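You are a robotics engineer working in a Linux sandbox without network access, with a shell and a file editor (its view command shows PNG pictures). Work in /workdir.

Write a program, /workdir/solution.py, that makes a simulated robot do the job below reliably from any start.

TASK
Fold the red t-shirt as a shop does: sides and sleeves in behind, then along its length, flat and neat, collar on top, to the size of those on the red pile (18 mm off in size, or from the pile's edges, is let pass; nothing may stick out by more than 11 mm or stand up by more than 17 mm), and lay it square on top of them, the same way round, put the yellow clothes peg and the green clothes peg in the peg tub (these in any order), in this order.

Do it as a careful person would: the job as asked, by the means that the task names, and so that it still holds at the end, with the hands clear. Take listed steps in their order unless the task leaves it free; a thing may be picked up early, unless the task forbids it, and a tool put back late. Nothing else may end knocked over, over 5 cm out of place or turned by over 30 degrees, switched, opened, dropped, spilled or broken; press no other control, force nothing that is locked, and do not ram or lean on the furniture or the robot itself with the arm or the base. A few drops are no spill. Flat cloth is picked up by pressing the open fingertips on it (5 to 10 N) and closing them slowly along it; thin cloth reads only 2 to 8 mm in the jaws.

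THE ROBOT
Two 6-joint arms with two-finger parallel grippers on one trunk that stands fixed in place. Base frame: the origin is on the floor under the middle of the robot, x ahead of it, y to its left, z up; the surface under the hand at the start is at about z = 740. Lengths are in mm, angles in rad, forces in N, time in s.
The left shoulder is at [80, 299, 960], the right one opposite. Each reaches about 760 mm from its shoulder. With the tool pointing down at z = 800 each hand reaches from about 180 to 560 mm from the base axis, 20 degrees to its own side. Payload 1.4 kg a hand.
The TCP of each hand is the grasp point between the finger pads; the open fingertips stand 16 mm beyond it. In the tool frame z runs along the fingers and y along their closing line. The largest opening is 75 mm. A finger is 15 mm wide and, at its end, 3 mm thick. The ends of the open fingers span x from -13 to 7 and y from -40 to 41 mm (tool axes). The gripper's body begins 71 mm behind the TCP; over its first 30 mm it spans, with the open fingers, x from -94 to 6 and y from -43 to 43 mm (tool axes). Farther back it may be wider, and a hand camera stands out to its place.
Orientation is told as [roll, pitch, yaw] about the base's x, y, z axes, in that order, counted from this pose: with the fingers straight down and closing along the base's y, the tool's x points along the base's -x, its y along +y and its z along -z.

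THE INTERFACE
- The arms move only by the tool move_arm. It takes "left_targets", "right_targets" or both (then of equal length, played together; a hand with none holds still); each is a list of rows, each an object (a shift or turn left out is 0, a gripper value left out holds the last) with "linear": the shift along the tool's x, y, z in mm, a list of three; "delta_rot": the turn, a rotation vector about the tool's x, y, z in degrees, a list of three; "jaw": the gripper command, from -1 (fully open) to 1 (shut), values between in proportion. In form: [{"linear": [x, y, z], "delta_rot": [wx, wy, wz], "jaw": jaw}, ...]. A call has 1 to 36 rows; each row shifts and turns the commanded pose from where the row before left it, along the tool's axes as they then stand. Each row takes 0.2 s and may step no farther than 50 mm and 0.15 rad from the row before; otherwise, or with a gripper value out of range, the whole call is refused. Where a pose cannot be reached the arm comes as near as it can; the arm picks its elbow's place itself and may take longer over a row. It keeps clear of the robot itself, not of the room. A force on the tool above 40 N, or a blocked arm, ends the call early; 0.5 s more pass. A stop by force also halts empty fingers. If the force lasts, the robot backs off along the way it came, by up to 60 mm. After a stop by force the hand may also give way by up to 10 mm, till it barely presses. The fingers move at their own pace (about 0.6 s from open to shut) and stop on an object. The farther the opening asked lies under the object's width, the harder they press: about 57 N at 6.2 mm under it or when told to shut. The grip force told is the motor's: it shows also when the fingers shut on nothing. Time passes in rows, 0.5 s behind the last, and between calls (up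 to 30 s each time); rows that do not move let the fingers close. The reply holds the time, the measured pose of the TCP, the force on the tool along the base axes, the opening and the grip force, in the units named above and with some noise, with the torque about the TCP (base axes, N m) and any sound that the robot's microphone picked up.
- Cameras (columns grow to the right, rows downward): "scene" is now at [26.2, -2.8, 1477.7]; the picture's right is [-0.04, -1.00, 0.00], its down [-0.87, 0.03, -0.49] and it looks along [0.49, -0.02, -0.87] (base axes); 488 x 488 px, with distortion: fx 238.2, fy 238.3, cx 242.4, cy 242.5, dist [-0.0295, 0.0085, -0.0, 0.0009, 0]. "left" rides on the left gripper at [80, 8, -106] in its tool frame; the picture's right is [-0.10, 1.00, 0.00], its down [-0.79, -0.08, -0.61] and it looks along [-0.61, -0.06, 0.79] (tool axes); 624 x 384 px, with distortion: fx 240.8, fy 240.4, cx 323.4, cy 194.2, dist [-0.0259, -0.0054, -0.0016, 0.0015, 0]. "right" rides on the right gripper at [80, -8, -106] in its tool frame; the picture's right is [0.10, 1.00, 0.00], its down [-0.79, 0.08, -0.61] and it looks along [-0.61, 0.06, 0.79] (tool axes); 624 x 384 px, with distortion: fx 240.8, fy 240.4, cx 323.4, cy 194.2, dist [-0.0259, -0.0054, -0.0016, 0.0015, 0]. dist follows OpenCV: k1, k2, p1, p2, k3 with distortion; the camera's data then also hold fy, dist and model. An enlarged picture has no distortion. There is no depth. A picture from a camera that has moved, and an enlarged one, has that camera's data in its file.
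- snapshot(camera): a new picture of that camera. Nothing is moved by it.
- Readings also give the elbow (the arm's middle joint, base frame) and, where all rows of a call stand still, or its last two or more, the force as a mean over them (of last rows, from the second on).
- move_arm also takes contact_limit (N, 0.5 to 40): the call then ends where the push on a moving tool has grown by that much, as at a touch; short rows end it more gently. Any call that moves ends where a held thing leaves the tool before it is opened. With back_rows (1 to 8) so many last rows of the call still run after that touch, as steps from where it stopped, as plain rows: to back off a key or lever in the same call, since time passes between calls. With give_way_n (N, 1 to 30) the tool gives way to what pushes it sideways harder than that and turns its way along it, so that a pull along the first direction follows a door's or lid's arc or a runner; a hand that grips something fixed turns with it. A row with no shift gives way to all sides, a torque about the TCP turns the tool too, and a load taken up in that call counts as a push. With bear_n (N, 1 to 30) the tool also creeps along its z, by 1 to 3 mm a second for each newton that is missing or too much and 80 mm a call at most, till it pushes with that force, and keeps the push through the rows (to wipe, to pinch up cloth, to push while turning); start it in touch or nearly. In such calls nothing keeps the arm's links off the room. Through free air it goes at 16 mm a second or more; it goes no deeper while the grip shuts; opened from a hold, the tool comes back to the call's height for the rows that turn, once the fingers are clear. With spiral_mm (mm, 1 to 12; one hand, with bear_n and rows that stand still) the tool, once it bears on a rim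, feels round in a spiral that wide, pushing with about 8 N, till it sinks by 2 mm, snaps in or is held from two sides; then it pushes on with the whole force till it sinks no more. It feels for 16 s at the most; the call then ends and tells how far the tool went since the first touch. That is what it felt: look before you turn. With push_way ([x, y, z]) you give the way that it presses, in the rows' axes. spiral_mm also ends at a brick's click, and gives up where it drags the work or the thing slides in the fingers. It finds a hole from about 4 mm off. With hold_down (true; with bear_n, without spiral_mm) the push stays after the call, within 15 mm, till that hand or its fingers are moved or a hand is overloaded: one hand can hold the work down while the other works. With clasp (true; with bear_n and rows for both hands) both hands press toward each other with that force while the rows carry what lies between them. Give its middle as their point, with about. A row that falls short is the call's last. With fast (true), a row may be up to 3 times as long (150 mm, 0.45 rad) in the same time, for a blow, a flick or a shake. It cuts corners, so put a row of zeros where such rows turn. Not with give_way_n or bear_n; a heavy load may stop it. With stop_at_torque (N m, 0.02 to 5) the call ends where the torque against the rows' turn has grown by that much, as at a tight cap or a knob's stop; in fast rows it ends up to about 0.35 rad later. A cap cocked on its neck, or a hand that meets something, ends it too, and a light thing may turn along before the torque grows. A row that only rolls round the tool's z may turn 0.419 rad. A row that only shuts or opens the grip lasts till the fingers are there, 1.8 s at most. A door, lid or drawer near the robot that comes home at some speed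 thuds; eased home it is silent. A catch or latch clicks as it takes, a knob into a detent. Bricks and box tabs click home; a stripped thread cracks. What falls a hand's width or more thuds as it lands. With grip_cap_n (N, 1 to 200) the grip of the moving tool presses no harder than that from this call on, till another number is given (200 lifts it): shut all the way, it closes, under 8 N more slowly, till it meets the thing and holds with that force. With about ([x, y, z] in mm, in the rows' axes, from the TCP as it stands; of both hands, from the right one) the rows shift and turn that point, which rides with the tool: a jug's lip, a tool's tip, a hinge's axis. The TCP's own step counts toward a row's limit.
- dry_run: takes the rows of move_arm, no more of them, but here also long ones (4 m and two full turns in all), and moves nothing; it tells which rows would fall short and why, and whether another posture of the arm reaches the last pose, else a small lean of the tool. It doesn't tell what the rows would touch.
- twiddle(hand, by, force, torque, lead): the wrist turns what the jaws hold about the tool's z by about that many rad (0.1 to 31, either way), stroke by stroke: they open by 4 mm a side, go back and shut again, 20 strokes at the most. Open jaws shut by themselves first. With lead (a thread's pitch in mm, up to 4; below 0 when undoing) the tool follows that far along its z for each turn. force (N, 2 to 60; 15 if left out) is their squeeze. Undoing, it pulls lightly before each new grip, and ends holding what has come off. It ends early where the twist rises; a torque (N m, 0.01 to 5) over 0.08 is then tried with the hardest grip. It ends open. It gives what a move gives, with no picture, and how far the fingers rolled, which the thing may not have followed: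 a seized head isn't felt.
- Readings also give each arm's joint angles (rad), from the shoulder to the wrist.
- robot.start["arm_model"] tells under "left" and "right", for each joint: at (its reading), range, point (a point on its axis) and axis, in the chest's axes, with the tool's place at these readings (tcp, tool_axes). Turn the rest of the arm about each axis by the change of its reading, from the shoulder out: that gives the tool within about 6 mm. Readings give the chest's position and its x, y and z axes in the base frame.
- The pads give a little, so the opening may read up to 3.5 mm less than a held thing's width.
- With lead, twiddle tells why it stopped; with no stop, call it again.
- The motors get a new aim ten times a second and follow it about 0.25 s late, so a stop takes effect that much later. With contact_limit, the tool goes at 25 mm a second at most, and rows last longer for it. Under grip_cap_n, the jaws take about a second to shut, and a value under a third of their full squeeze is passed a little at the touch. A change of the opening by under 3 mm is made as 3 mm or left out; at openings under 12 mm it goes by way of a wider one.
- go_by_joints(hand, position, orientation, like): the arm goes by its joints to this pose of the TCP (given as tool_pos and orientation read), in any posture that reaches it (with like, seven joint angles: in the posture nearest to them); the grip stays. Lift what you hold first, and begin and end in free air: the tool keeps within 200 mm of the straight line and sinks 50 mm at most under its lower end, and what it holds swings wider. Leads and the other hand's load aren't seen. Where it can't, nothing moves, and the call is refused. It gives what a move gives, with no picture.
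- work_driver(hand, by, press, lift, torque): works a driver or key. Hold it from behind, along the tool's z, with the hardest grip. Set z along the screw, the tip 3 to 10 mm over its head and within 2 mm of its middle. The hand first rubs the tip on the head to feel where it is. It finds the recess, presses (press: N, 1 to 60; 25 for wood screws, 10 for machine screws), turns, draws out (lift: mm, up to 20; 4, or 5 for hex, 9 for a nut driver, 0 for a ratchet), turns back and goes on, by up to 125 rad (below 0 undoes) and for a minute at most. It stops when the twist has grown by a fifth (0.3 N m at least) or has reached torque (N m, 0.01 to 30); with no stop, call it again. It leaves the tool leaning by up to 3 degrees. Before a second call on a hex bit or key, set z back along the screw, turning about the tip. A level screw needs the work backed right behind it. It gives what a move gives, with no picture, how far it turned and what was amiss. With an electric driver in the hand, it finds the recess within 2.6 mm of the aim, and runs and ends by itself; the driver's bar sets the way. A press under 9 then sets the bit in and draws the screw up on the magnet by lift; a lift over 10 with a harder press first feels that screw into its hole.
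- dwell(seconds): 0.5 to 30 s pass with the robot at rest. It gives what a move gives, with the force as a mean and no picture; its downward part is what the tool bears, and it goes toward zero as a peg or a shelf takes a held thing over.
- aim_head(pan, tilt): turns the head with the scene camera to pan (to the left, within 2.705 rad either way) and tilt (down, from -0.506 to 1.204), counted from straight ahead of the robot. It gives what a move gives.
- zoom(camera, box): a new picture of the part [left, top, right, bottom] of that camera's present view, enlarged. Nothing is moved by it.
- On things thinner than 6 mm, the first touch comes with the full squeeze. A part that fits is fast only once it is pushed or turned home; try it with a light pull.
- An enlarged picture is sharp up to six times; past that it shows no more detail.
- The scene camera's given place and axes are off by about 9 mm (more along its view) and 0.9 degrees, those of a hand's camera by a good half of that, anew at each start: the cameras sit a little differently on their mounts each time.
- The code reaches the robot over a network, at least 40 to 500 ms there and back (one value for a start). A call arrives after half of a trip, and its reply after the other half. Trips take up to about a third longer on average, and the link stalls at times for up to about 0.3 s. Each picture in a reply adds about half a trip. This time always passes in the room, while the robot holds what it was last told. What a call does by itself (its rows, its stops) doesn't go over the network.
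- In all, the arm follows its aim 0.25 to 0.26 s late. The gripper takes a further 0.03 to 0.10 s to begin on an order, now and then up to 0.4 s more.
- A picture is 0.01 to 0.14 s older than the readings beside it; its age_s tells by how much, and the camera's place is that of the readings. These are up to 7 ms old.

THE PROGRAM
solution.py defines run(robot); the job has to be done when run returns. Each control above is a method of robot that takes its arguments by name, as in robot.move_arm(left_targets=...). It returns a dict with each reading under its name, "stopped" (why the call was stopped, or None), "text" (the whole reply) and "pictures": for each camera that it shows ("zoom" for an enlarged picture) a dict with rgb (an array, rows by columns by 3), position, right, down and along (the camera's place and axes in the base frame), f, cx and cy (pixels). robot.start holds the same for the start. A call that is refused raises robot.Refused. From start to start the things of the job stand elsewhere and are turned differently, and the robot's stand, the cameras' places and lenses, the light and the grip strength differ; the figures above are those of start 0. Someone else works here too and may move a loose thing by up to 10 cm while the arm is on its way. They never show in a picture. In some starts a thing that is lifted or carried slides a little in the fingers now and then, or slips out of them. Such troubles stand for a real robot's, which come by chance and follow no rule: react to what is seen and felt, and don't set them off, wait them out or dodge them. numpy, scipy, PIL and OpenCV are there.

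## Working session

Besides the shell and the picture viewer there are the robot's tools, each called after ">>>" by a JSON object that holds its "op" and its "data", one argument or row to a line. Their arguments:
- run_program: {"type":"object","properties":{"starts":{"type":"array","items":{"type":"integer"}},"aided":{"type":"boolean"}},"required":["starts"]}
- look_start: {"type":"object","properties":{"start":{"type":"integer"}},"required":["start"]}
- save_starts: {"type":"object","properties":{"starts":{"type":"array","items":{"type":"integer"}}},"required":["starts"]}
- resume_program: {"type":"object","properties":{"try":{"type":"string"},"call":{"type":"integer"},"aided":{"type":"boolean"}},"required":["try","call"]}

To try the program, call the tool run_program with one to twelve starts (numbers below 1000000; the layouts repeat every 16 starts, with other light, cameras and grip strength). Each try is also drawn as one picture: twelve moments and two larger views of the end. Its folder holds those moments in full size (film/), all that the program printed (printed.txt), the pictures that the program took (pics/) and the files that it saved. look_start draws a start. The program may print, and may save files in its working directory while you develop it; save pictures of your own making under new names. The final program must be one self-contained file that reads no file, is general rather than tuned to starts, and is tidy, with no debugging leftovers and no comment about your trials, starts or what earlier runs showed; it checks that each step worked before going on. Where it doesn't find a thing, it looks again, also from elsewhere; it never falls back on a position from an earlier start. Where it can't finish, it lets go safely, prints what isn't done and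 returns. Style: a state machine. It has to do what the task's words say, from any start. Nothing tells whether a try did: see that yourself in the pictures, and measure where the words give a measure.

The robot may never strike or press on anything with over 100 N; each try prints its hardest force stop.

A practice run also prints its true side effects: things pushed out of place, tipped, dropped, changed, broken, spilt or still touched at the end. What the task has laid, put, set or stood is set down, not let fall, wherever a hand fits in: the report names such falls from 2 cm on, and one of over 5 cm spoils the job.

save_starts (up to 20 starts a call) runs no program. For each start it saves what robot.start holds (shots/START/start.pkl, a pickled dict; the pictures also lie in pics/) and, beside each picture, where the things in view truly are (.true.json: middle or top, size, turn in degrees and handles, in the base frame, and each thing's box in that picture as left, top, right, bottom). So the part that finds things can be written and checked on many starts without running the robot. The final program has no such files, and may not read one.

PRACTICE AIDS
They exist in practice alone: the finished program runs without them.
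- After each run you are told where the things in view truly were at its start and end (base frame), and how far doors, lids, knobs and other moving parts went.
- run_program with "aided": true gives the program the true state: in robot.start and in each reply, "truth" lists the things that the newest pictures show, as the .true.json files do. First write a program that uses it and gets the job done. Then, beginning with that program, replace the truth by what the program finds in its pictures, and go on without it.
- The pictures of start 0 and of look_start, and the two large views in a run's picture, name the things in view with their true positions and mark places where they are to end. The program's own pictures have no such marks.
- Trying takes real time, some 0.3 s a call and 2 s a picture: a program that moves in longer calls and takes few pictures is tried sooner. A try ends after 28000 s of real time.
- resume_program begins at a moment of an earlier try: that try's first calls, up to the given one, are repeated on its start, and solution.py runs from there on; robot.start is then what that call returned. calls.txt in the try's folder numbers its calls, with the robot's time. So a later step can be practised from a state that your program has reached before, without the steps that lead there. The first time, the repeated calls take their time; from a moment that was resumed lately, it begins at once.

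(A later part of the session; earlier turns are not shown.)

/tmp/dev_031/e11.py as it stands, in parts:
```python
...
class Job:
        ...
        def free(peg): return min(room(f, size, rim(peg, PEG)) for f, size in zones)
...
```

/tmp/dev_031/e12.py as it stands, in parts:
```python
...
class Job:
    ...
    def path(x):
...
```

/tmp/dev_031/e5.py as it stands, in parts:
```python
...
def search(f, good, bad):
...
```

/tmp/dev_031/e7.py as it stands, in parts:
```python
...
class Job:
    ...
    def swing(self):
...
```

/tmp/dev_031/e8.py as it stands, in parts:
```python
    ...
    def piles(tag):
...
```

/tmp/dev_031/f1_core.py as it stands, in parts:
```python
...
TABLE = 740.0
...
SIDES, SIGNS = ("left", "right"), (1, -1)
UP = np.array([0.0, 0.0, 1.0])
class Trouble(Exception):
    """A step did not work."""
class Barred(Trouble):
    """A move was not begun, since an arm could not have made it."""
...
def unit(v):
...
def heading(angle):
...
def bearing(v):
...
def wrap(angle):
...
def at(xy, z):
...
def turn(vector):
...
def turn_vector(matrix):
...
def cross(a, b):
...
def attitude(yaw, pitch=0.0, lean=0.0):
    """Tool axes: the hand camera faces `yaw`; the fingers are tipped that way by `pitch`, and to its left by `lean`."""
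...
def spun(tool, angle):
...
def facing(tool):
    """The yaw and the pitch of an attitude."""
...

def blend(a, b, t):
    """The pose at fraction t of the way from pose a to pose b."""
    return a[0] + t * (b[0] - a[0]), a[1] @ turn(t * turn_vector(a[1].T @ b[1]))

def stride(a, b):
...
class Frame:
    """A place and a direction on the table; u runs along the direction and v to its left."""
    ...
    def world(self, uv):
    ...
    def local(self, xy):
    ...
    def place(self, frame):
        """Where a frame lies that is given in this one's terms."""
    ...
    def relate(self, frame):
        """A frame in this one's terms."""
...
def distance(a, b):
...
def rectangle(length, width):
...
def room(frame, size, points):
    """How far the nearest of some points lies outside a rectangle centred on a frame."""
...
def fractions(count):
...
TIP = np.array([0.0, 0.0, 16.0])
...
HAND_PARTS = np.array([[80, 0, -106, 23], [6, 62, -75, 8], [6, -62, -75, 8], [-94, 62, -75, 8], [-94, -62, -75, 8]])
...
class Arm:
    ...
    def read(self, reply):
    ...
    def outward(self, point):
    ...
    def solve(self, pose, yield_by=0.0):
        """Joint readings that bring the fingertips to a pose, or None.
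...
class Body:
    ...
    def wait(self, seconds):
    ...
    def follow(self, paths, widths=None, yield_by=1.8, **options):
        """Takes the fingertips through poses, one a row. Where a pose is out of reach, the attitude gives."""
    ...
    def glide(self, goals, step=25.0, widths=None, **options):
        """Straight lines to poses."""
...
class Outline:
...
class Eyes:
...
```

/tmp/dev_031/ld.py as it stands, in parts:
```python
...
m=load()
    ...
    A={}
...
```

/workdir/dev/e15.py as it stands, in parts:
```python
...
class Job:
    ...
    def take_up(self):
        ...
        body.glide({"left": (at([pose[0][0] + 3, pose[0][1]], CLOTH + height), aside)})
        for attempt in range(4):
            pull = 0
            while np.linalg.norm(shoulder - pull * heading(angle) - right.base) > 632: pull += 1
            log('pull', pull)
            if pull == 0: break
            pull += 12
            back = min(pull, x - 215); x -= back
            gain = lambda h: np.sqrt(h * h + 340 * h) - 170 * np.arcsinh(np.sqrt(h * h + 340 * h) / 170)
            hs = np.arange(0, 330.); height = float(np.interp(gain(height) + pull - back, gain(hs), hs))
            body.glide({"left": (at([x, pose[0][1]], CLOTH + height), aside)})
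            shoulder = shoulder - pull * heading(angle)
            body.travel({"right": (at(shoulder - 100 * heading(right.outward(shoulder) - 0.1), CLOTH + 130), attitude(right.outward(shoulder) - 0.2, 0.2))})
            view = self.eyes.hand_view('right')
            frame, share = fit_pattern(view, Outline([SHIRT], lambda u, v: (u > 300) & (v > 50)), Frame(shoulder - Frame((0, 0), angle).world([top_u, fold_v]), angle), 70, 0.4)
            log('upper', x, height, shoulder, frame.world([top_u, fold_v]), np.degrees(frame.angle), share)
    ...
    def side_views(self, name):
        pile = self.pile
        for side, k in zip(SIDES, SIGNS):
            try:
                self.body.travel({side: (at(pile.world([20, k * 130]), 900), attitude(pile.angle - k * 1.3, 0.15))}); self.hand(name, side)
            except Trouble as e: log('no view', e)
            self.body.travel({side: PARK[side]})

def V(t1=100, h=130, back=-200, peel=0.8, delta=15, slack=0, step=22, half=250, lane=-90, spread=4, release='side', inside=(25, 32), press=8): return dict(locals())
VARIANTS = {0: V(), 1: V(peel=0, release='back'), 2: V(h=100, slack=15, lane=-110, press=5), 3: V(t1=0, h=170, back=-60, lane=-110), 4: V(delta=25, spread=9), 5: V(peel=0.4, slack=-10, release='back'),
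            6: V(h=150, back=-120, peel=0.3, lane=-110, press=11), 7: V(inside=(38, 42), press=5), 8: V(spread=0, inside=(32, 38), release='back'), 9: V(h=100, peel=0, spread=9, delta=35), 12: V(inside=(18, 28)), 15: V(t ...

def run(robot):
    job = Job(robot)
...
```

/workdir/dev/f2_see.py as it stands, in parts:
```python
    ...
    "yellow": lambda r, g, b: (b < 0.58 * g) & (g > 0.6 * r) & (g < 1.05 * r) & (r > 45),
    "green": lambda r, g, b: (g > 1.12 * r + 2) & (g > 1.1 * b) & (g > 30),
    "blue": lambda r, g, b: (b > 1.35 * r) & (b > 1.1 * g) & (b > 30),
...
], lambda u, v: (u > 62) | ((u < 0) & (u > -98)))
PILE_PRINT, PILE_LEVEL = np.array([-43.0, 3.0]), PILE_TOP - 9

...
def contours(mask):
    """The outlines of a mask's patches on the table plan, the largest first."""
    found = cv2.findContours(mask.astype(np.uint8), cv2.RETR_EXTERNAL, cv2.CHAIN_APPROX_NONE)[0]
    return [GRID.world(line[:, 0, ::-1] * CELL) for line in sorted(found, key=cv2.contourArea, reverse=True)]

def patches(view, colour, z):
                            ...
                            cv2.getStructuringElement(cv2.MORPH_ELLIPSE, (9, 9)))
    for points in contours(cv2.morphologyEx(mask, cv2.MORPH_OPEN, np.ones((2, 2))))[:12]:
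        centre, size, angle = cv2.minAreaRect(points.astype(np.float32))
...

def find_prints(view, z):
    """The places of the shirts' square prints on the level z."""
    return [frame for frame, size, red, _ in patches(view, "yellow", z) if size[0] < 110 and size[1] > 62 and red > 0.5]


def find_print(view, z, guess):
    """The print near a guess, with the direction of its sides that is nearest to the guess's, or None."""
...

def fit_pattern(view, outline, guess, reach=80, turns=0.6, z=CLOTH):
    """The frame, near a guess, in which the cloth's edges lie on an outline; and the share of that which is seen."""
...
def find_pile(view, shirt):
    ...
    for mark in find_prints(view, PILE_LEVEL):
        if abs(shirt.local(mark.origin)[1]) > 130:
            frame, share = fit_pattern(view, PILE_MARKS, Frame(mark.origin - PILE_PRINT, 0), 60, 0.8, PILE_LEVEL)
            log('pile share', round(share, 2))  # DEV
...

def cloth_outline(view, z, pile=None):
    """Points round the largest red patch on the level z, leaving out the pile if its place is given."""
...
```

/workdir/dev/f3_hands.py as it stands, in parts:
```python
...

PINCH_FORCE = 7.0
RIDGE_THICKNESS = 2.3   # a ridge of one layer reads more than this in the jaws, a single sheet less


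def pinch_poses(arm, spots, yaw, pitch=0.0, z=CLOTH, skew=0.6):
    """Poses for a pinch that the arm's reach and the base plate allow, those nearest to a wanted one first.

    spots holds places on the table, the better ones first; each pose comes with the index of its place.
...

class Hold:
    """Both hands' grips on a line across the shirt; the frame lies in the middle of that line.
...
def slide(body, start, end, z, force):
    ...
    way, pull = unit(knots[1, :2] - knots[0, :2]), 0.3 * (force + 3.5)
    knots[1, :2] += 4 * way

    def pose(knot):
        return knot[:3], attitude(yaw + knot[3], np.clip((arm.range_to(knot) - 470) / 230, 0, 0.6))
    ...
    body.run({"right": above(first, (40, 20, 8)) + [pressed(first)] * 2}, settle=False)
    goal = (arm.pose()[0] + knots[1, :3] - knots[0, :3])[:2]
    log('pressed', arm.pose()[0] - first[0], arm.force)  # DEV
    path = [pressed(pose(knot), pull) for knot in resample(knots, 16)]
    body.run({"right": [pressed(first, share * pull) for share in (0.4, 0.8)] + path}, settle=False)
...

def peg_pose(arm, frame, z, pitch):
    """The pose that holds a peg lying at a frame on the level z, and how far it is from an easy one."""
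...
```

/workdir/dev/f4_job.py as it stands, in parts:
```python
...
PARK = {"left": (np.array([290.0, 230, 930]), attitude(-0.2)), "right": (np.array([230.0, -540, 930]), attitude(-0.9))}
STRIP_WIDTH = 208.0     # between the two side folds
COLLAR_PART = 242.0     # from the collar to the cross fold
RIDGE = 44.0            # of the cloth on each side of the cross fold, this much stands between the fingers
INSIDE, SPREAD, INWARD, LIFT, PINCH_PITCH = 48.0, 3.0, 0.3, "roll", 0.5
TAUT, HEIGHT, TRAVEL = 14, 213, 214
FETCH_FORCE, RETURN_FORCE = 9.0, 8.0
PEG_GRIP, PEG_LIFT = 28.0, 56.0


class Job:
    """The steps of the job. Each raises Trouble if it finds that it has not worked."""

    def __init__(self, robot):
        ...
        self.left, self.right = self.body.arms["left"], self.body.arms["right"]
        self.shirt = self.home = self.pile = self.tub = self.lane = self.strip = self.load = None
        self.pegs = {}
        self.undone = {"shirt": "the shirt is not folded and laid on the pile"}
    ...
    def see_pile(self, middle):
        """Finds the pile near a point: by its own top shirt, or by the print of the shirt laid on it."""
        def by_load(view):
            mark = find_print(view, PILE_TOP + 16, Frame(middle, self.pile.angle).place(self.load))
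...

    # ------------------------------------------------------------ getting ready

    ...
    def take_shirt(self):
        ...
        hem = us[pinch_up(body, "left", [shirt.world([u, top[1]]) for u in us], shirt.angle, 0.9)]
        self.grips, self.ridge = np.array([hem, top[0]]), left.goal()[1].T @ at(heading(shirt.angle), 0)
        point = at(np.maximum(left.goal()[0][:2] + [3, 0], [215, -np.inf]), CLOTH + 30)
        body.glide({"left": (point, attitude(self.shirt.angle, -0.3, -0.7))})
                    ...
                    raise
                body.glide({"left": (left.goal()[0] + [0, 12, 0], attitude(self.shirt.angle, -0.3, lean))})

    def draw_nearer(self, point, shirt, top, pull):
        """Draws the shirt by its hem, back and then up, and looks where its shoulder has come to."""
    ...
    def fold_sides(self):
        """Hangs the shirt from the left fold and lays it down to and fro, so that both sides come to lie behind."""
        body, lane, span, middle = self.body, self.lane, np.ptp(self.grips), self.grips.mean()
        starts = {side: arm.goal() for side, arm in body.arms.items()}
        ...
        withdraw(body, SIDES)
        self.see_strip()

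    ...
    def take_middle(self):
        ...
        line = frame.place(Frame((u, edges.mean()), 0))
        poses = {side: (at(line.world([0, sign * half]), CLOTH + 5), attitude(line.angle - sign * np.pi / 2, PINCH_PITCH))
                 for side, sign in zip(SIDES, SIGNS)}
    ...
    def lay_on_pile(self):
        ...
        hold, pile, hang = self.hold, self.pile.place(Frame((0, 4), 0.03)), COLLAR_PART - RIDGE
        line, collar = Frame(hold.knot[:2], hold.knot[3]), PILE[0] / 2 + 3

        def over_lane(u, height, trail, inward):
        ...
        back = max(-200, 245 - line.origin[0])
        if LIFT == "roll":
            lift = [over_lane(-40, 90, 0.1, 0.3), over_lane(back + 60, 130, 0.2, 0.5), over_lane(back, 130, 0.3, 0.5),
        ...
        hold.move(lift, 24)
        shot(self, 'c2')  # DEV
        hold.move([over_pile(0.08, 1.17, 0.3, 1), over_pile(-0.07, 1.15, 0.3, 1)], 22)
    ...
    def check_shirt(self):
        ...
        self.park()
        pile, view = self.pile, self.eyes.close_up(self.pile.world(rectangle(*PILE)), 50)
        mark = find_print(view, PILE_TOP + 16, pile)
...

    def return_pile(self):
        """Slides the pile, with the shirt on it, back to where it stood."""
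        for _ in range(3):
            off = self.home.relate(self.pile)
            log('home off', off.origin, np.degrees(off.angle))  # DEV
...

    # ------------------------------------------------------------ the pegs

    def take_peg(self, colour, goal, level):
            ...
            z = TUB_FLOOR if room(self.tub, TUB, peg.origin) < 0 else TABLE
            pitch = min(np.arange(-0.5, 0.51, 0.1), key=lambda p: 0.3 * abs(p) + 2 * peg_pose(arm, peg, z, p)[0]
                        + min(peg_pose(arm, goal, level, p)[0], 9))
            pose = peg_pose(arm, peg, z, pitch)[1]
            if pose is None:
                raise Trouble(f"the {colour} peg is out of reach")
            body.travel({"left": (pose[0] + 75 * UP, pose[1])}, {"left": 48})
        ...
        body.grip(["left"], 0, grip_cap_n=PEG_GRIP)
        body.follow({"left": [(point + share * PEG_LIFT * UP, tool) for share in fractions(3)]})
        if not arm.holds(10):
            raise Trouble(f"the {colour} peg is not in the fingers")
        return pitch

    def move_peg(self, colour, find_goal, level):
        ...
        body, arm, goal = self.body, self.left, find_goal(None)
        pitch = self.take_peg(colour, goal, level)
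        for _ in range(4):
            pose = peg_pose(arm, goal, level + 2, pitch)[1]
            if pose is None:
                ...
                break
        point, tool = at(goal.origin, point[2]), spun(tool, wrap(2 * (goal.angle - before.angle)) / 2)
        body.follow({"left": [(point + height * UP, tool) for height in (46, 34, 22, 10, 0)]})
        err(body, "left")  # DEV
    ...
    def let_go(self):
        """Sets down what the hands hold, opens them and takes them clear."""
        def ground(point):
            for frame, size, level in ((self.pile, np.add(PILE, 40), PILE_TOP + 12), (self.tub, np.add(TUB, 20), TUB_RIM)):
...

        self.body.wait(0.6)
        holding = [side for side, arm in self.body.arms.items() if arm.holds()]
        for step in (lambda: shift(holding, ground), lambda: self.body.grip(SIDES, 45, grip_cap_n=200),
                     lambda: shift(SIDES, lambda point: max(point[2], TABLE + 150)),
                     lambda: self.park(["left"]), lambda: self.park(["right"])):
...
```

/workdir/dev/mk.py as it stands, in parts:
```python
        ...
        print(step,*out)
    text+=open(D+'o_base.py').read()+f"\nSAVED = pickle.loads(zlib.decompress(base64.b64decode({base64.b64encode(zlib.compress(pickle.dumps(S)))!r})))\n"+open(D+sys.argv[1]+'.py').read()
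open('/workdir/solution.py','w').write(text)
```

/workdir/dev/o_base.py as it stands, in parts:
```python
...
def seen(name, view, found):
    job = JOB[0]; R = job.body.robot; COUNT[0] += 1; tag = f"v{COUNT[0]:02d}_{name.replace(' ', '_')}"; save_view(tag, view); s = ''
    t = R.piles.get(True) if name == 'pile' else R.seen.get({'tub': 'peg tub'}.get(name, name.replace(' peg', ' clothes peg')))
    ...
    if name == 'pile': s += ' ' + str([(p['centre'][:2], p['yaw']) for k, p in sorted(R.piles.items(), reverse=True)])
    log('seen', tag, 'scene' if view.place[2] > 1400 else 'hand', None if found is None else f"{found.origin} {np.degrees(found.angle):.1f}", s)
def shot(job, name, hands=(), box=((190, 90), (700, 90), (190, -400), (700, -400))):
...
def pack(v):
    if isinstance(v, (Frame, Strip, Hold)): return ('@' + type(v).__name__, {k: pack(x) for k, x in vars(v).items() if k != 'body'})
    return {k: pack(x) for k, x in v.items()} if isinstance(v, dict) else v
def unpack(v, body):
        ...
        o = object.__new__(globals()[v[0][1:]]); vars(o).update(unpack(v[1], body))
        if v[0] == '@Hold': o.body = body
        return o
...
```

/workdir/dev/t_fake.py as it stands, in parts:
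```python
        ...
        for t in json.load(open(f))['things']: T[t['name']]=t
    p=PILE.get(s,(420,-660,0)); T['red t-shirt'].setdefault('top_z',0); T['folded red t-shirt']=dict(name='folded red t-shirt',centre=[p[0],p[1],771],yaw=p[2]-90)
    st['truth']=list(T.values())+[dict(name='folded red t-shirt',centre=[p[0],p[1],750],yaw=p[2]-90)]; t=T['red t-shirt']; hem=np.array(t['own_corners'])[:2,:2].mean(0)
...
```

```bash
cd /workdir; python3 - <<'E'
import glob,re,numpy as np
for f in sorted(glob.glob('runs/0[23]*/log.txt')):
    for l in open(f):
        mm=re.search(r'moved (.*?) (\[.*?\]) (\[.*?\])',l)
        if mm:
            a,b=np.array(eval(mm.group(2))),np.array(eval(mm.group(3)))
            if abs(a[2]-b[2])<3 and a[2]<761 and np.linalg.norm(a-b)>15: print(f[5:-8],l.strip())
E
cat > /tmp/tc.py <<'E'
import sys; sys.path.insert(0,'/workdir/dev')
from ld import *
import glob
R=[]
for d in sorted(glob.glob('/workdir/runs/03[0123]_start*')+glob.glob('/workdir/runs/029_start*')):
    fs=glob.glob(d+'/v*_spread_shirt.pkl')
    if not fs: continue
    v=view(fs[0]); S=m.find_flat_shirt(v)
    if S is None: continue
    def col(us,vs):
        p=v.plan(S,us,vs,742).reshape(-1,3).astype(float); return np.median(p,axis=0)
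    pr=col(np.arange(300,368,2.),np.arange(-33,33,2.)); tb=col(np.arange(60,200,2.),np.arange(-250,-200,2.)); rd=col(np.arange(60,180,2.),np.arange(-100,100,2.))
    R.append((d[-11:],pr,tb,rd))
for key in (lambda r:r[1][2]/r[1][1],lambda r:-r[2][2]/r[2][1],lambda r:r[3][1]/r[3][0],lambda r:-r[3][0]):
    for r in sorted(R,key=key)[-4:]: print(r[0],r[1],'%.2f'%(r[1][2]/r[1][1]),r[2],'%.2f'%(r[2][2]/r[2][1]),r[3],'%.2f %.2f'%(r[3][1]/r[3][0],r[3][2]/r[3][0]))
    print()
print(len(R))
E
python3 /tmp/tc.py
```

```text
029_start17 moved green clothes peg [239.0, 128.0, 748.0] [266.0, 133.0, 748.0] 170.0 180
029_start17 moved green clothes peg [266.0, 133.0, 748.0] [281.0, 147.0, 748.0] 170.0 179
029_start21 moved yellow clothes peg [337.0, 168.0, 748.0] [320.0, 106.0, 748.0] -112.0 0
029_start24 moved yellow clothes peg [362.0, 314.0, 748.0] [374.0, 384.0, 748.0] -1.0 0
029_start26 moved yellow clothes peg [241.0, 176.0, 748.0] [233.0, 230.0, 748.0] 32.0 0
031_start15 moved yellow clothes peg [366.0, 388.0, 748.0] [307.0, 397.0, 748.0] -109.0 0
031_start7 moved yellow clothes peg [282.0, 242.0, 748.0] [308.0, 233.0, 749.0] 153.0 90
033_start57 moved green clothes peg [440.0, 291.0, 752.0] [468.0, 285.0, 752.0] -86.0 0
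033_start57 moved peg tub [435.0, 290.0, 760.0] [467.0, 283.0, 760.0] -80.0 0
033_start57 moved green clothes peg [468.0, 285.0, 752.0] [513.0, 262.0, 752.0] -106.0 0
033_start57 moved peg tub [467.0, 283.0, 760.0] [512.0, 261.0, 760.0] -100.0 0
/030_start5 [252. 198. 112.] 0.57 [233. 215. 174.] 0.81 [200.  95.  76.] 0.47 0.38
032_start43 [220.5 173.   98. ] 0.57 [200. 189. 163.] 0.86 [171.  80.  70.] 0.47 0.41
033_start53 [246. 197. 113.] 0.57 [229. 214. 173.] 0.81 [197.  95.  76.] 0.48 0.39
033_start50 [244. 200. 115.] 0.57 [223. 219. 192.] 0.88 [191.  95.  84.] 0.50 0.44

033_start68 [213. 153.  73.] 0.48 [192. 168. 130.] 0.77 [162.  66.  51.] 0.41 0.31
032_start44 [186. 137.  63.] 0.46 [167. 152. 116.] 0.76 [141.  58.  45.] 0.41 0.32
/031_start8 [178. 132.  61.] 0.46 [121. 104.  78.] 0.75 [134.  55.  43.] 0.41 0.32
032_start40 [187. 134.  60.] 0.45 [129.   94.5  67. ] 0.71 [141.  56.  42.] 0.40 0.30

029_start23 [239. 193. 108.] 0.56 [222. 215. 188.] 0.87 [185.  89.  78.] 0.48 0.42
030_start23 [239.  192.5 108. ] 0.56 [222. 215. 188.] 0.87 [185.  89.  78.] 0.48 0.42
033_start53 [246. 197. 113.] 0.57 [229. 214. 173.] 0.81 [197.  95.  76.] 0.48 0.39
033_start50 [244. 200. 115.] 0.57 [223. 219. 192.] 0.88 [191.  95.  84.] 0.50 0.44

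/031_start8 [178. 132.  61.] 0.46 [121. 104.  78.] 0.75 [134.  55.  43.] 0.41 0.32
033_start56 [175. 138.  69.] 0.50 [116. 102.  81.] 0.79 [127.  55.  47.] 0.43 0.37
032_start46 [171. 125.  60.] 0.48 [150. 137. 110.] 0.80 [123.  49.  41.] 0.40 0.33
/031_start1 [168. 124.  59.] 0.48 [155. 143. 114.] 0.80 [122.  49.  40.] 0.40 0.33

58
```

```bash
cd /workdir/dev; mkdir -p old/v033; cp f*.py o_*.py old/v033/; python3 - <<'E'
import re
def sub(path, old, new):
    s=open(path).read(); assert s.count(old)==1,(path,old,s.count(old)); open(path,'w').write(s.replace(old,new))
def between(path, a, b, new):
    s=open(path).read(); i=s.index(a); j=s.index(b,i) if b else len(s); open(path,'w').write(s[:i]+new+s[j:])

# ---- seeing
sub('f2_see.py','''    "green": lambda''','''    "print": lambda r, g, b: (b < 0.68 * g) & (g > 0.6 * r) & (g < 1.05 * r) & (r > 45),
    "green": lambda''')
sub('f2_see.py','''    found = cv2.findContours(mask.astype(np.uint8), cv2.RETR_EXTERNAL, cv2.CHAIN_APPROX_NONE)[0]
    return [GRID.world(line[:, 0, ::-1] * CELL) for line in sorted(found, key=cv2.contourArea, reverse=True)]''',
'''    lines, links = cv2.findContours(mask.astype(np.uint8), cv2.RETR_CCOMP, cv2.CHAIN_APPROX_NONE)
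    outer = [line for i, line in enumerate(lines) if links[0, i, 3] < 0]
    return [GRID.world(line[:, 0, ::-1] * CELL) for line in sorted(outer, key=cv2.contourArea, reverse=True)[:12]]''')
sub('f2_see.py','np.ones((2, 2))))[:12]:','np.ones((2, 2)))):')
between('f2_see.py','def find_prints(','def fit_pattern(','''def find_prints(view, z):
    """The outlines of the shirts' square prints on the level z."""
    return [points for _, size, red, points in patches(view, "print", z) if size[0] < 110 and size[1] > 62 and red > 0.5]


''')
sub('f2_see.py','''        if abs(shirt.local(mark.origin)[1]) > 130:
            frame, share = fit_pattern(view, PILE_MARKS, Frame(mark.origin - PILE_PRINT, 0), 60, 0.8, PILE_LEVEL)''',
'''        if abs(shirt.local(mark.mean(axis=0))[1]) > 130:
            frame, share = fit_pattern(view, PILE_MARKS, Frame(mark.mean(axis=0) - PILE_PRINT, 0), 60, 0.8, PILE_LEVEL)''')
sub('f2_see.py','PILE_PRINT, PILE_LEVEL = np.array([-43.0, 3.0]), PILE_TOP - 9','PILE_PRINT = np.array([-43.0, 3.0])\nPILE_LEVEL, LOAD_LEVEL = PILE_TOP - 9, PILE_TOP + 26   # the print of its top shirt, and of one more laid on it')
sub('f2_see.py','def cloth_outline(','''def find_load(view, pile):
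    """The outline, in the pile's terms, of the print of the shirt that was laid on it, or None."""
    for mark in find_prints(view, LOAD_LEVEL):
        if room(pile, PILE, mark.mean(axis=0)) < 0:
            return Outline([cv2.approxPolyDP(pile.local(mark).astype(np.float32), 1.6, True)[:, 0]])
    return None


def find_loaded_pile(view, load, guess):
    """The place of the pile, by the print of the shirt that was laid on it, or None."""
    frame, share = fit_pattern(view, load, guess, 90, 0.5, LOAD_LEVEL)
    log('load share', round(share, 2))  # DEV
    return frame if share > 0.7 else None


def cloth_outline(''')

# ---- hands
sub('f3_hands.py','RIDGE_THICKNESS = 2.3   # a ridge of one layer reads more than this in the jaws, a single sheet less',
 "RIDGE_THICKNESS = 2.55   # a ridge of the shirt's front and back reads more than this in the jaws, one of the front less")
sub('f3_hands.py','class Hold:','''class SideFold:
    """Both hands' grips on the line of the left fold, and the ways that they take it.

    grips holds the u of the two grips; ridge is the line's direction in the left hand's axes.
    A way gives, for a fraction of it, the line's middle, its direction and its length.
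    """

    def __init__(self, body, lane, grips, ridge):
        self.body, self.lane, self.ridge = body, lane, ridge
        self.middle, self.span, self.along = np.mean(grips), np.ptp(grips), at(heading(lane.angle), 0)
        self.ends = [body.arms[side].goal()[0] for side in SIDES]
        self.tools = {side: arm.goal()[1] for side, arm in body.arms.items()}

    def over(self, out, height):
        """A place over the lane, so far to the left of where the hands turn back."""
        return at(self.lane.world([self.middle, TURN_AT + out]), TABLE + height)

    def hang(self, t):
        """Up, till the shirt hangs free."""
        line, centre, early = self.ends[1] - self.ends[0], np.mean(self.ends, axis=0), min(1, 2 * t)
        direction = at(heading(bearing(line) + t * wrap(self.lane.angle - bearing(line))),
                       (1 - early) * line[2] / self.span + early * HANG_SLOPE)
        return (centre + (self.over(*SIDE_WAY[0]) - centre) * [t, t, min(1, 1.3 * t)], direction,
                np.interp(t, [0, 1], [np.linalg.norm(line), self.span + TAUT]))

    def lay_side(self, t):
        """Down to the right, so that the right sleeve and side come to lie face down."""
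        marks = np.r_[0, np.cumsum(np.linalg.norm(np.diff(SIDE_WAY, axis=0), axis=1))]
        out, height = (np.interp(t * marks[-1], marks, column) for column in SIDE_WAY.T)
        return self.over(out, height), self.along + np.interp(height, [290, 395], [0, HANG_SLOPE]) * UP, self.span + TAUT

    def lay_front(self, t):
        """Back to the left, which lays the front over them. The way dips, so that the left side trails in under it."""
        height = np.interp(t, [0, 1], [SIDE_WAY[-1, 1], 13]) + 10 * np.sin(np.pi * t)
        left, right = np.multiply(DIPS, np.interp(t, [0.3, 0.68, 1], [0, 1, 0]))
        return (self.over(t * FRONT_WAY, height - (left + right) / 2), self.along + (left - right) / self.span * UP,
                self.span + np.interp(t, [0.8, 1], [TAUT, 5]))

    def sweep(self, way, count, left, right, straight=1.0):
        """Goes along a way while the hands turn to two attitudes (yaw from the lane's, pitch and lean).

        The left hand is turned from its attitude so that the ridge in it stays straight, less so if that is barred.
        """
        tools = {side: attitude(self.lane.angle + yaw, *tips) for side, (yaw, *tips) in zip(SIDES, (left, right))}
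        bend = straight * cross(tools["left"] @ self.ridge, self.along)
        for change in (bend, bend / 2, 0 * bend, -0.2 * self.along):
            ends = dict(tools, left=turn(change) @ tools["left"])
            paths = {side: [] for side in SIDES}
            for t in fractions(count):
                centre, direction, length = way(t)
                for side, sign in zip(SIDES, SIGNS):
                    paths[side].append((centre - sign * length / 2 * unit(direction), swing(self.tools[side], ends[side], t)))
            try:
                carry(self.body, paths)
            except Barred:
                log('barred', change * 100)  # DEV
                continue
            self.tools = ends
            return
        raise Barred("the hands cannot take the shirt along the lane")


class Hold:''')
sub('f1_core.py','''def blend(a, b, t):
    """The pose at fraction t of the way from pose a to pose b."""
    return a[0] + t * (b[0] - a[0]), a[1] @ turn(t * turn_vector(a[1].T @ b[1]))''','''def swing(a, b, t):
    """The attitude at fraction t of the way from attitude a to attitude b."""
    return a @ turn(t * turn_vector(a.T @ b))


def blend(a, b, t):
    """The pose at fraction t of the way from pose a to pose b."""
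    return a[0] + t * (b[0] - a[0]), swing(a[1], b[1], t)''')
sub('f3_hands.py','PINCH_FORCE = 7.0\n','''PINCH_FORCE = 7.0
''')
sub('f3_hands.py','''

def pinch_poses(''','''
STRIP_WIDTH = 208.0      # between the two side folds
TAUT = 14.0              # the hands are told to stand this much farther apart than their grips
HANG_SLOPE = 0.07        # the hand at the shoulder is held higher, for the sleeve
SIDE_WAY = np.array([[230, 416], [215, 395], [195, 382], [115, 325], [0, 213.0]])
FRONT_WAY = 214.0
TURN_AT = STRIP_WIDTH / 2 - 7 - FRONT_WAY
DIPS = (28, 28)
SPREAD = 3.0             # at the cross fold each hand pulls outward by this much


def pinch_poses(''')
sub('f3_hands.py','''    knots[1, :2] += 4 * way

''','''    knots[1, :2] += 4 * way

''')
sub('f3_hands.py','''    goal = (arm.pose()[0] + knots[1, :3] - knots[0, :3])[:2]
    log('pressed', arm.pose()[0] - first[0], arm.force)  # DEV
''','''    astray = (arm.pose()[0] - first[0])[:2]
    goal = knots[1, :2] + astray
    log('pressed', arm.pose()[0] - first[0], arm.force)  # DEV
    knots[1, :2] += astray / 2
''')
between('f3_hands.py','def peg_pose(',None,'''def peg_pose(arm, frame, z, grip):
    """How awkward it is to hold a peg that lies at a frame on the level z, and the pose for it or None.

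    grip is the hand's attitude on a peg that lies along x.
    """
    options = []
    for yaw in (frame.angle, frame.angle + np.pi):
        twist = abs(wrap(yaw - arm.outward(frame.origin)))
        point, tool = at(frame.origin, z + 6 * abs(grip[2, 0])), spun(grip, yaw)
        q = arm.solve((point - [8, 0, 2], tool), 0.55) if twist < 2.0 else None
        if q is not None and arm.solve((point + 70 * UP, arm.pose(q)[1]), 0.3) is not None:
            pose = point, arm.pose(q)[1]
            options.append((stride((point, tool), pose)[1] + 0.05 * twist + 0.03 * stride(arm.goal(), pose)[1], pose))
    return min(options, key=lambda option: option[0], default=(np.inf, None))


def unspun(tool):
    return spun(tool, -facing(tool)[0])


def peg_grip(arm, peg, z, goal, level):
    """The pose in which to take a peg on the level z so that it can be set down flat at a goal, or None."""
    options = []
    for pitch in np.arange(-0.5, 0.51, 0.1):
        cost, pose = peg_pose(arm, peg, z, attitude(0, pitch))
        if pose is not None:
            options.append((0.3 * abs(pitch) + 2 * cost + min(peg_pose(arm, goal, level, unspun(pose[1]))[0], 9), pose))
    return min(options, key=lambda option: option[0], default=(np.inf, None))[1]
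''')

# ---- job
between('f4_job.py','STRIP_WIDTH = 208.0','\n\nclass Job','''COLLAR_PART = 242.0     # from the collar to the cross fold
RIDGE = 44.0            # of the cloth on each side of the cross fold, this much stands between the fingers
INSIDE = 48.0           # the cross fold is pinched this far from the edges
INWARD = 0.3            # fingers tipped toward each other by this much keep the hanging sides folded
FETCH_FORCE, RETURN_FORCE = 9.0, 8.0
PEG_GRIP, PEG_LIFT = 28.0, 76.0
''')
between('f4_job.py','''        def by_load(view):''','''    # ------------------------------------------------------------ getting ready''','''        def find(view):
            if self.load:
                return find_loaded_pile(view, self.load, Frame(middle, self.pile.angle))
            return find_pile(view, self.strip.frame if self.strip else self.shirt)

        self.park()
        self.pile = self.seek("pile", find, self.pile_views(middle))

''')
sub('f4_job.py',"self.lane = self.strip = self.load = None","self.lane = self.strip = self.load = None\n        self.fold = self.hold = None")
sub('f4_job.py',"        self.grips, self.ridge = np.array([hem, top[0]]), left.goal()[1].T @ at(heading(shirt.angle), 0)\n","        ridge = left.goal()[1].T @ at(heading(shirt.angle), 0)\n")
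sub('f4_job.py',"""                body.glide({"left": (left.goal()[0] + [0, 12, 0], attitude(self.shirt.angle, -0.3, lean))})
""","""                body.glide({"left": (left.goal()[0] + [0, 12, 0], attitude(self.shirt.angle, -0.3, lean))})
        self.fold = SideFold(body, self.lane, (hem, top[0]), ridge)
""")
between('f4_job.py','''        body, lane, span, middle = self.body''','''        self.see_strip()''','''        fold = self.fold
        fold.sweep(fold.hang, 15, (0, 0, -0.7), (0.3, 0.5, 0))
        fold.sweep(fold.lay_side, 10, (0, -0.1, -0.95), (0.15, 0.5, 0))
        fold.sweep(fold.lay_front, 13, (0, -0.4, -0.3), (0.3, 0.55, -0.2), straight=0)
        withdraw(self.body, SIDES)
''')
sub('f4_job.py','np.pi / 2, PINCH_PITCH))','np.pi / 2, 0.5))')
between('f4_job.py','''        if LIFT == "roll":''','''        shot(self, 'c2')''','''        hold.move([over_lane(-40, 90, 0.1, 0.3), over_lane(back + 60, 130, 0.2, 0.5), over_lane(back, 130, 0.3, 0.5),
                   over_lane(back + 90, 235, 0.2, 1), over_lane(back + 110, 275, 0.2, 1)], 24)
''')
sub('f4_job.py','PILE[0] / 2 + 3\n','PILE[0] / 2 + 6\n')
between('f4_job.py','''        pile, view = self.pile, self.eyes.close_up''','''    def return_pile''','''        pile = self.pile
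        self.load = self.seek("shirt's print", lambda view: find_load(view, pile), self.pile_views(pile.origin))
        view = self.eyes.close_up(pile.world(rectangle(*PILE)), 50)
        seen('load', view, pile)  # DEV
        outline = pile.local(cloth_outline(view, PILE_TOP + 8))
        log('packet', outline.min(axis=0), outline.max(axis=0), np.ptp(outline, axis=0), 'print', self.load.points.mean(axis=0))  # DEV
        if ((np.abs(outline).max(axis=0) > np.divide(PILE, 2) + 22).any()
                or np.abs(self.load.points.mean(axis=0) - PILE_PRINT).max() > 28):
            raise Trouble("the shirt does not lie square on the pile")
        del self.undone["shirt"]

''')
between('f4_job.py','''        for _ in range(3):
            off = self.home''','''    # ------------------------------------------------------------ the pegs''','''        for attempt in range(4):
            off = self.home.relate(self.pile)
            log('home off', off.origin, np.degrees(off.angle))  # DEV
            slack = 1 if attempt < 2 else 3
            if np.linalg.norm(off.origin) < 11 * slack and abs(off.angle) < 0.09 * slack:
                self.undone.pop("pile", None)
                return
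            aim = Frame(self.home.origin - 3 * unit(self.pile.origin - self.home.origin), self.home.angle)
            slide(self.body, self.pile, aim, PILE_TOP + 8, RETURN_FORCE)
            self.pile = aim
            self.see_pile(aim.origin)
        raise Trouble("the pile does not go back to its place")

''')
sub('f4_job.py',"""and lifts it. Returns the fingers' pitch.\"\"\"""","""and lifts it. Returns the hand's attitude on it.\"\"\"""")
between('f4_job.py','''            pitch = min(np.arange(-0.5''','''            if pose is None:
                raise Trouble(f"the {colour} peg is out''','''            pose = peg_grip(arm, peg, z, goal, level)
''')
sub('f4_job.py','        return pitch\n','        return unspun(tool)\n')
sub('f4_job.py','pitch = self.take_peg(','grip = self.take_peg(')
sub('f4_job.py','level + 2, pitch)[1]','level + 2, grip)[1]')
sub('f4_job.py','''        point, tool = at(goal.origin, point[2]), spun(tool, wrap(2 * (goal.angle - before.angle)) / 2)
        body.follow({"left": [(point + height * UP, tool) for height in (46, 34, 22, 10, 0)]})''','''        point = at(goal.origin, point[2] + PEG[0] / 2 * abs((tool @ grip.T)[2, 0]))
        tool = spun(tool, wrap(2 * (goal.angle - before.angle)) / 2)
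        body.follow({"left": [(point + height * UP, tool) for height in (62, 48, 34, 22, 10, 0)]})''')
sub('f4_job.py','for share in fractions(3)]})','for share in fractions(4)]})')
between('f4_job.py','''        def ground(point):''','''        self.body.wait(0.6)''','''        def ground(point, tool):
            lowest = min(0, ((HAND_PARTS[:, :3] - TIP) @ tool[2] - HAND_PARTS[:, 3] - 15).min())
            for frame, size, level in ((self.pile, np.add(PILE, 40), PILE_TOP + 12), (self.tub, np.add(TUB, 20), TUB_RIM)):
                if frame is not None and room(frame, size, point) < 0:
                    return level - lowest
            return TABLE + 6 - lowest

        def shift(sides, height):
            goals = {side: self.body.arms[side].goal() for side in sides}
            if goals:
                self.body.glide({s: (at(point, height(point, tool)), tool) for s, (point, tool) in goals.items()})

''')
sub('f4_job.py','lambda point: max(point[2], TABLE + 150)','lambda point, _: max(point[2], TABLE + 150)')
sub('o_base.py',"(Frame, Strip, Hold))","(Frame, Strip, Hold, SideFold))")
sub('o_base.py',"if v[0] == '@Hold'","if v[0] in ('@Hold', '@SideFold')")
sub('o_base.py',"None if found is None else f\"{found.origin} {np.degrees(found.angle):.1f}\"","found if not isinstance(found, Frame) else f\"{found.origin} {np.degrees(found.angle):.1f}\"")
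sub('o_base.py',"name.replace(' ', '_')}\"","name.replace(' ', '_').replace(chr(39), '')}\"")
sub('o_base.py',"    if isinstance(v, (Frame,","    if isinstance(v, Outline): return None\n    if isinstance(v, (Frame,")
E
cat > o_var.py <<'E'

def setup(job):
    v = VARIANTS[job.lay % len(VARIANTS)]
    globals().update(v)
    log('VARIANT', job.lay, *v.values())
VARIANTS = [dict(DIPS=(28, 28)), dict(DIPS=(28, 0)), dict(DIPS=(28, 0)), dict(DIPS=(28, 28))]
def top(job, name):
    t = job.body.robot.seen.get('red t-shirt'); log('TOP', name, t and t['top_z'])
    P = job.body.robot.piles.get(True)
    if t and P:
        F = Frame(P['centre'], np.radians(P['yaw'] + 90)); f = lambda p: np.r_[F.local(np.array(p)), p[2]].round().astype(int).tolist()
        log('REL', name, 'centre', f(t['centre']), 'corners', [f(p) for p in t['corners']], 'own', [f(p) for p in t['own_corners']])
def side(job, name):
    try:
        yaw = job.pile.angle - np.pi / 2
        job.body.travel({'left': (at(job.pile.world([0, 190]), 850), attitude(yaw + 0.15, 1.15))})
        save_view(name, job.eyes.hand_view('left'))
    except Barred as e: log('side barred', e)
_check = Job.check_shirt
def check_shirt(job):
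    try: _check(job)
    finally:
        top(job, 'laid'); side(job, 'side1'); job.park(['left'])
Job.check_shirt = check_shirt
def after(job, state):
    if state == 'return_pile':
        v = job.eyes.look_at('right', at(job.pile.origin, 790), 260); save_view('close', v); top(job, 'end')
E
python3 mk.py o_var; sed -i 's/    m.find_print=lambda.*/    m.find_load=lambda *a:m.Outline([m.rectangle(85,85)+[-35,0]]); m.find_loaded_pile=lambda *a:W["pile"]/' t_fake.py; sed -i "s/T\['red t-shirt'\].setdefault('top_z',0);/T['red t-shirt'].setdefault('top_z',0);/" t_fake.py; time python3 t_fake.py 0 1 2 4 5 8 9 12 2>&1 | cut -c1-170 | tail -60
```

```text
0
t 165.8999999999995 undone []
1
t 161.49999999999972 undone []
2
t 184.29999999999862 undone []
4
t 173.09999999999917 undone []
5
t 192.49999999999818 undone []
8
t 166.6999999999994 undone []
9
t 165.0999999999995 undone []
12
t 191.89999999999824 undone []
real	0m29.327s
user	0m28.733s
sys	0m0.246s
```

```bash
cd /workdir/dev; cat > t_reg.py <<'E'
"""t_reg.py RUNGLOB: the finders on saved views against what the logs say"""
import sys; sys.path.insert(0,'/workdir/dev')
from ld import *
import glob,re
np.set_printoptions(precision=1,suppress=True)
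num=r'\[\s*(\S+)\s+(\S+?)\s*\] (\S+)'
for d in sorted(glob.glob(f'/workdir/runs/{sys.argv[1]}_start*')):
    if not os.path.exists(d+'/state_end.pkl'): continue
    J=m.unpack(pickle.load(open(d+'/state_end.pkl','rb'))['job'],None); load=None; step=''
    for l in open(d+'/log.txt'):
        if l.startswith('====='): step=l.split()[1]
        mm=re.match(r'seen (v\d+_(\w+)) (\w+) (None|'+num+r')(?: ERR '+num+')?',l)
        if not mm or mm.group(2) in('strip','spread_shirt'): continue
        v=view(f'{d}/{mm.group(1)}.pkl'); kind=mm.group(2)
        old=None if mm.group(4)=='None' else m.Frame([float(mm.group(5)),float(mm.group(6))],np.radians(float(mm.group(7))))
        if kind=='load':
            P=m.unpack(pickle.load(open(d+'/state_check_shirt.pkl','rb'))['job'],None)['pile']; load=m.find_load(v,P)
            print(d[-11:],'load',load and load.points.mean(0),load and (m.find_loaded_pile(v,load,P) or P).origin-P.origin); continue
        if kind=='pile' and step=='return_pile':
            new=m.find_loaded_pile(v,load,old) if old and load else None
            if new and mm.group(8):
                T=old.place(m.Frame([float(mm.group(8)),float(mm.group(9))],np.radians(float(mm.group(10)))).relate(m.Frame((0,0),0))); e=T.relate(new)
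                print('     tracked',mm.group(3),e.origin,round(np.degrees(e.angle),1),'old',mm.group(8,9,10))
            else: print('     tracked',new)
            continue
        new=m.find_pile(v,J['shirt'] if step=='survey' else J['strip'].frame) if kind=='pile' else m.find_tub(v) if kind=='tub' else m.find_peg(v,kind.split('_')[0])
        if (new is None)!=(old is None) or (new and m.distance(new,old)>2): print(d[-11:],mm.group(1,3),'old',old and old.origin,'new',new and new.origin)
E
time python3 t_reg.py '03[123]'
```

```text
/031_start0 load [-40.1   0.7] [-1.7 -1.7]
     tracked scene [-3.1 -6.6] -2.4 old ('-0.8', '-5.4', '0.6')
/031_start1 load [-34.4   9.5] [-1.2 -0.5]
     tracked scene [ -0.1 -10. ] -1.4 old ('0.6', '-13.7', '-2.3')
031_start12 load [-36.8  -6.2] [-1.8 -1.5]
     tracked scene [-0.9 -4.2] -2.1 old ('1.5', '-1.', '3.3')
     tracked scene [-3.2  0.8] 0.2 old ('2.2', '-1.3', '1.1')
     tracked scene [-3.1  0.4] 1.0 old ('2.4', '-2.3', '0.8')
     tracked scene [-3.3  0.9] 2.0 old ('3.5', '-3.7', '0.1')
     tracked None
031_start15 load [-34.7   8.5] [-1.5 -1.2]
     tracked scene [-1.1 -5.8] -1.8 old ('-0.2', '-4.9', '-0.4')
/031_start2 load [-43.3   7.6] [-1.6 -1.6]
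     tracked scene [ 3.  -5.5] 0.9 old ('2.8', '-8.4', '0.6')
/031_start3 load [-26.5   9.5] [-2.2 -1.4]
     tracked scene [-0.2 -4.4] -0.6 old ('3.5', '-10.3', '-0.8')
/031_start5 load [-32.5  -3. ] [-1.6 -2. ]
     tracked scene [-1.3 -2.2] 0.6 old ('4.5', '-8.3', '0.8')
/031_start6 load [-43.4   6.5] [-1.6 -1.6]
     tracked scene [-0.6 -7.3] -2.8 old ('1.9', '-8.9', '-1.3')
/031_start7 load [-31.    3.9] [-1.6 -1.9]
     tracked scene [  1.  -18.5] -4.4 old ('4.2', '-17.3', '0.9')
/031_start7 ('v24_yellow_peg', 'hand') old [ 427.5 -911. ] new [307.6 230.2]
/031_start7 ('v28_yellow_peg', 'hand') old [ 427.5 -908.8] new [308.4 231.6]
/031_start7 ('v32_yellow_peg', 'hand') old [ 426.  -909.5] new [306.6 229.7]
/031_start7 ('v36_yellow_peg', 'hand') old [ 420.8 -910.9] new [307.7 230.1]
/031_start8 load [-30.4   6.6] [-1.8 -2.1]
     tracked scene [ -2.3 -10. ] -0.1 old ('-0.8', '-9.', '2.5')
/031_start9 load [-37.7  -2.4] [-1.4 -1.1]
     tracked scene [-2.6 -5.2] -0.4 old ('-2.', '-5.9', '0.3')
032_start32 load [-46.4   6.1] [-1.7 -1.5]
     tracked scene [-2.3 -1.5] -1.1 old ('0.1', '-4.4', '-3.5')
032_start33 load [-44.3  10.2] [-1.3 -1.4]
     tracked scene [-1.8  0.9] -0.8 old ('-1.1', '-2.6', '-1.9')
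032_start34 load [-43.4   9. ] [-1.4 -1.6]
     tracked scene [-3.9  4.6] 0.2 old ('-0.2', '-0.8', '-1.5')
032_start37 load [-43.3   8.7] [-1.4 -1.1]
     tracked scene [-3.4 -2.6] 1.4 old ('3.1', '-1.4', '2.9')
032_start38 load [-58.    3.5] [-1.5 -1.4]
     tracked scene [-4.9 -0.2] -2.1 old ('-2.4', '-0.2', '0.1')
032_start40 load [-40.2  10.1] [-1.9 -1.4]
     tracked scene [-1.8  3.3] 0.9 old ('-0.1', '1.9', '-0.5')
032_start43 load [-41.6  24. ] [-1.4 -1.6]
     tracked scene [ 0.2 -1.2] -1.3 old ('1.8', '-8.9', '-4.7')
032_start44 load [-39.   13.9] [-1.4 -1.4]
     tracked scene [ 3.1 -9.8] -3.6 old ('10.4', '-12.3', '-3.8')
032_start45 load [-39.7  -1.9] [-1.6 -1. ]
     tracked scene [-1.7 -7.8] -0.1 old ('2.3', '-16.4', '-3.7')
032_start52 ('v07_pile', 'scene') old None new [ 350.4 -728. ]
032_start52 load [-48.2  14.6] [-1.7 -1.5]
     tracked scene [-1.6 -2.1] -1.5 old ('0.4', '-7.9', '-4.3')
032_start58 load [-41.8   4. ] [-1.2 -1.2]
     tracked scene [-1.7 -2.2] -0.5 old ('-2.5', '-4.9', '0.6')
033_start48 load [-40.3   5.9] [-1.5 -1.2]
033_start49 load [-40.1   8.3] [-1.4 -2.2]
033_start50 load [-33.6  12.1] [-1.5 -1.8]
033_start51 load [-35.2   6.3] [-1.6 -1.7]
033_start53 load [-38.3  -0.5] [-1.6 -1.4]
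033_start54 load [-43.4  12.1] [-1.8 -2.2]
033_start55 load [-37.6  15.2] [-1.5 -1.5]
033_start56 load [-40.7  15.7] [-1.5 -1.9]
033_start60 load [-35.6   3.7] [-1.1 -1.4]
033_start62 load [-41.1  17.4] [-1.6 -1.9]
033_start68 load [-56.6  11.6] [-1.5 -1. ]
real	0m34.562s
user	0m28.281s
sys	0m7.179s
```

```bash
cd /workdir; python3 - <<'E'
import glob,re,numpy as np
np.set_printoptions(precision=0,suppress=True)
for f in sorted(glob.glob('runs/03[12]*/log.txt')):
    out=[]
    for l in open(f):
        if l.startswith(('TRUTH','FINAL')):
            i=l.index('} {'); t=eval(l[6:i+1]); P=eval(l[i+2:])[True]
            a=np.radians(P['yaw']+90); R=np.array([[np.cos(a),np.sin(a)],[-np.sin(a),np.cos(a)]])
            loc=lambda p:R@(np.array(p[:2])-P['centre'][:2])
            out.append((loc(t['centre']),np.array([loc(p) for p in t['own_corners']]),np.array([loc(p) for p in t['corners']]),t['top_z']))
    if len(out)==2: print(f[5:-8],out[0][0],'moved',out[1][0]-out[0][0],'hem',(out[1][1]-out[0][1])[:2].ravel(),'top',out[0][3],out[1][3], 'corners',out[1][2].ravel())
E
```

```text
032_start32 [-10.   2.] moved [-0. -3.] hem [-2. -0.  1. -0.] top 821.0 819.0 corners [  86. -124.  107.  102. -123.  104. -106. -107.]
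032_start33 [-14.   4.] moved [0. 0.] hem [2. 0. 1. 0.] top 818.0 818.0 corners [  91. -106.   84.  123. -118.  103. -116. -102.]
032_start34 [-14.   6.] moved [-1. -1.] hem [-0. -1. -0. -1.] top 825.0 824.0 corners [ 121.  -56.   93.  120. -127.  108. -116. -100.]
032_start37 [-12.   2.] moved [ 1. -4.] hem [ 1. -2.  2. -3.] top 819.0 824.0 corners [ 123.  106. -109.   97. -120.  -99.   96. -113.]
032_start38 [-16.   5.] moved [-0. -1.] hem [-1.  1. -0. -0.] top 820.0 819.0 corners [ 100.  -94.  122.  114. -112.  105. -124.  -92.]
032_start40 [-4. 10.] moved [ 0. -0.] hem [-1.  3.  1.  1.] top 822.0 822.0 corners [  99.  -91.  122.  113. -109.  116. -114.  -93.]
032_start43 [-8.  6.] moved [ 1. -0.] hem [ 0. -1.  1. -1.] top 826.0 825.0 corners [  94.  -96.  125.   91. -109.  111.  -99. -104.]
032_start44 [-8.  8.] moved [ 4. -2.] hem [0. 2. 2. 0.] top 818.0 819.0 corners [ 116.  116. -102.  105. -114. -101.  100.  -99.]
032_start45 [-12.   2.] moved [ 2. -5.] hem [ 1. -1.  1. -1.] top 817.0 824.0 corners [ 110.   91. -103.   99. -122.  -94.   97. -112.]
032_start52 [-16.   7.] moved [ 1. -1.] hem [-0.  1.  2.  2.] top 815.0 814.0 corners [  96.  -96.  111.   91. -119.  112. -115. -105.]
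032_start58 [-6. -5.] moved [-1. -2.] hem [-1.  1. -1. -1.] top 815.0 815.0 corners [ 100. -106.  123.   89. -105.  104. -119. -110.]
```

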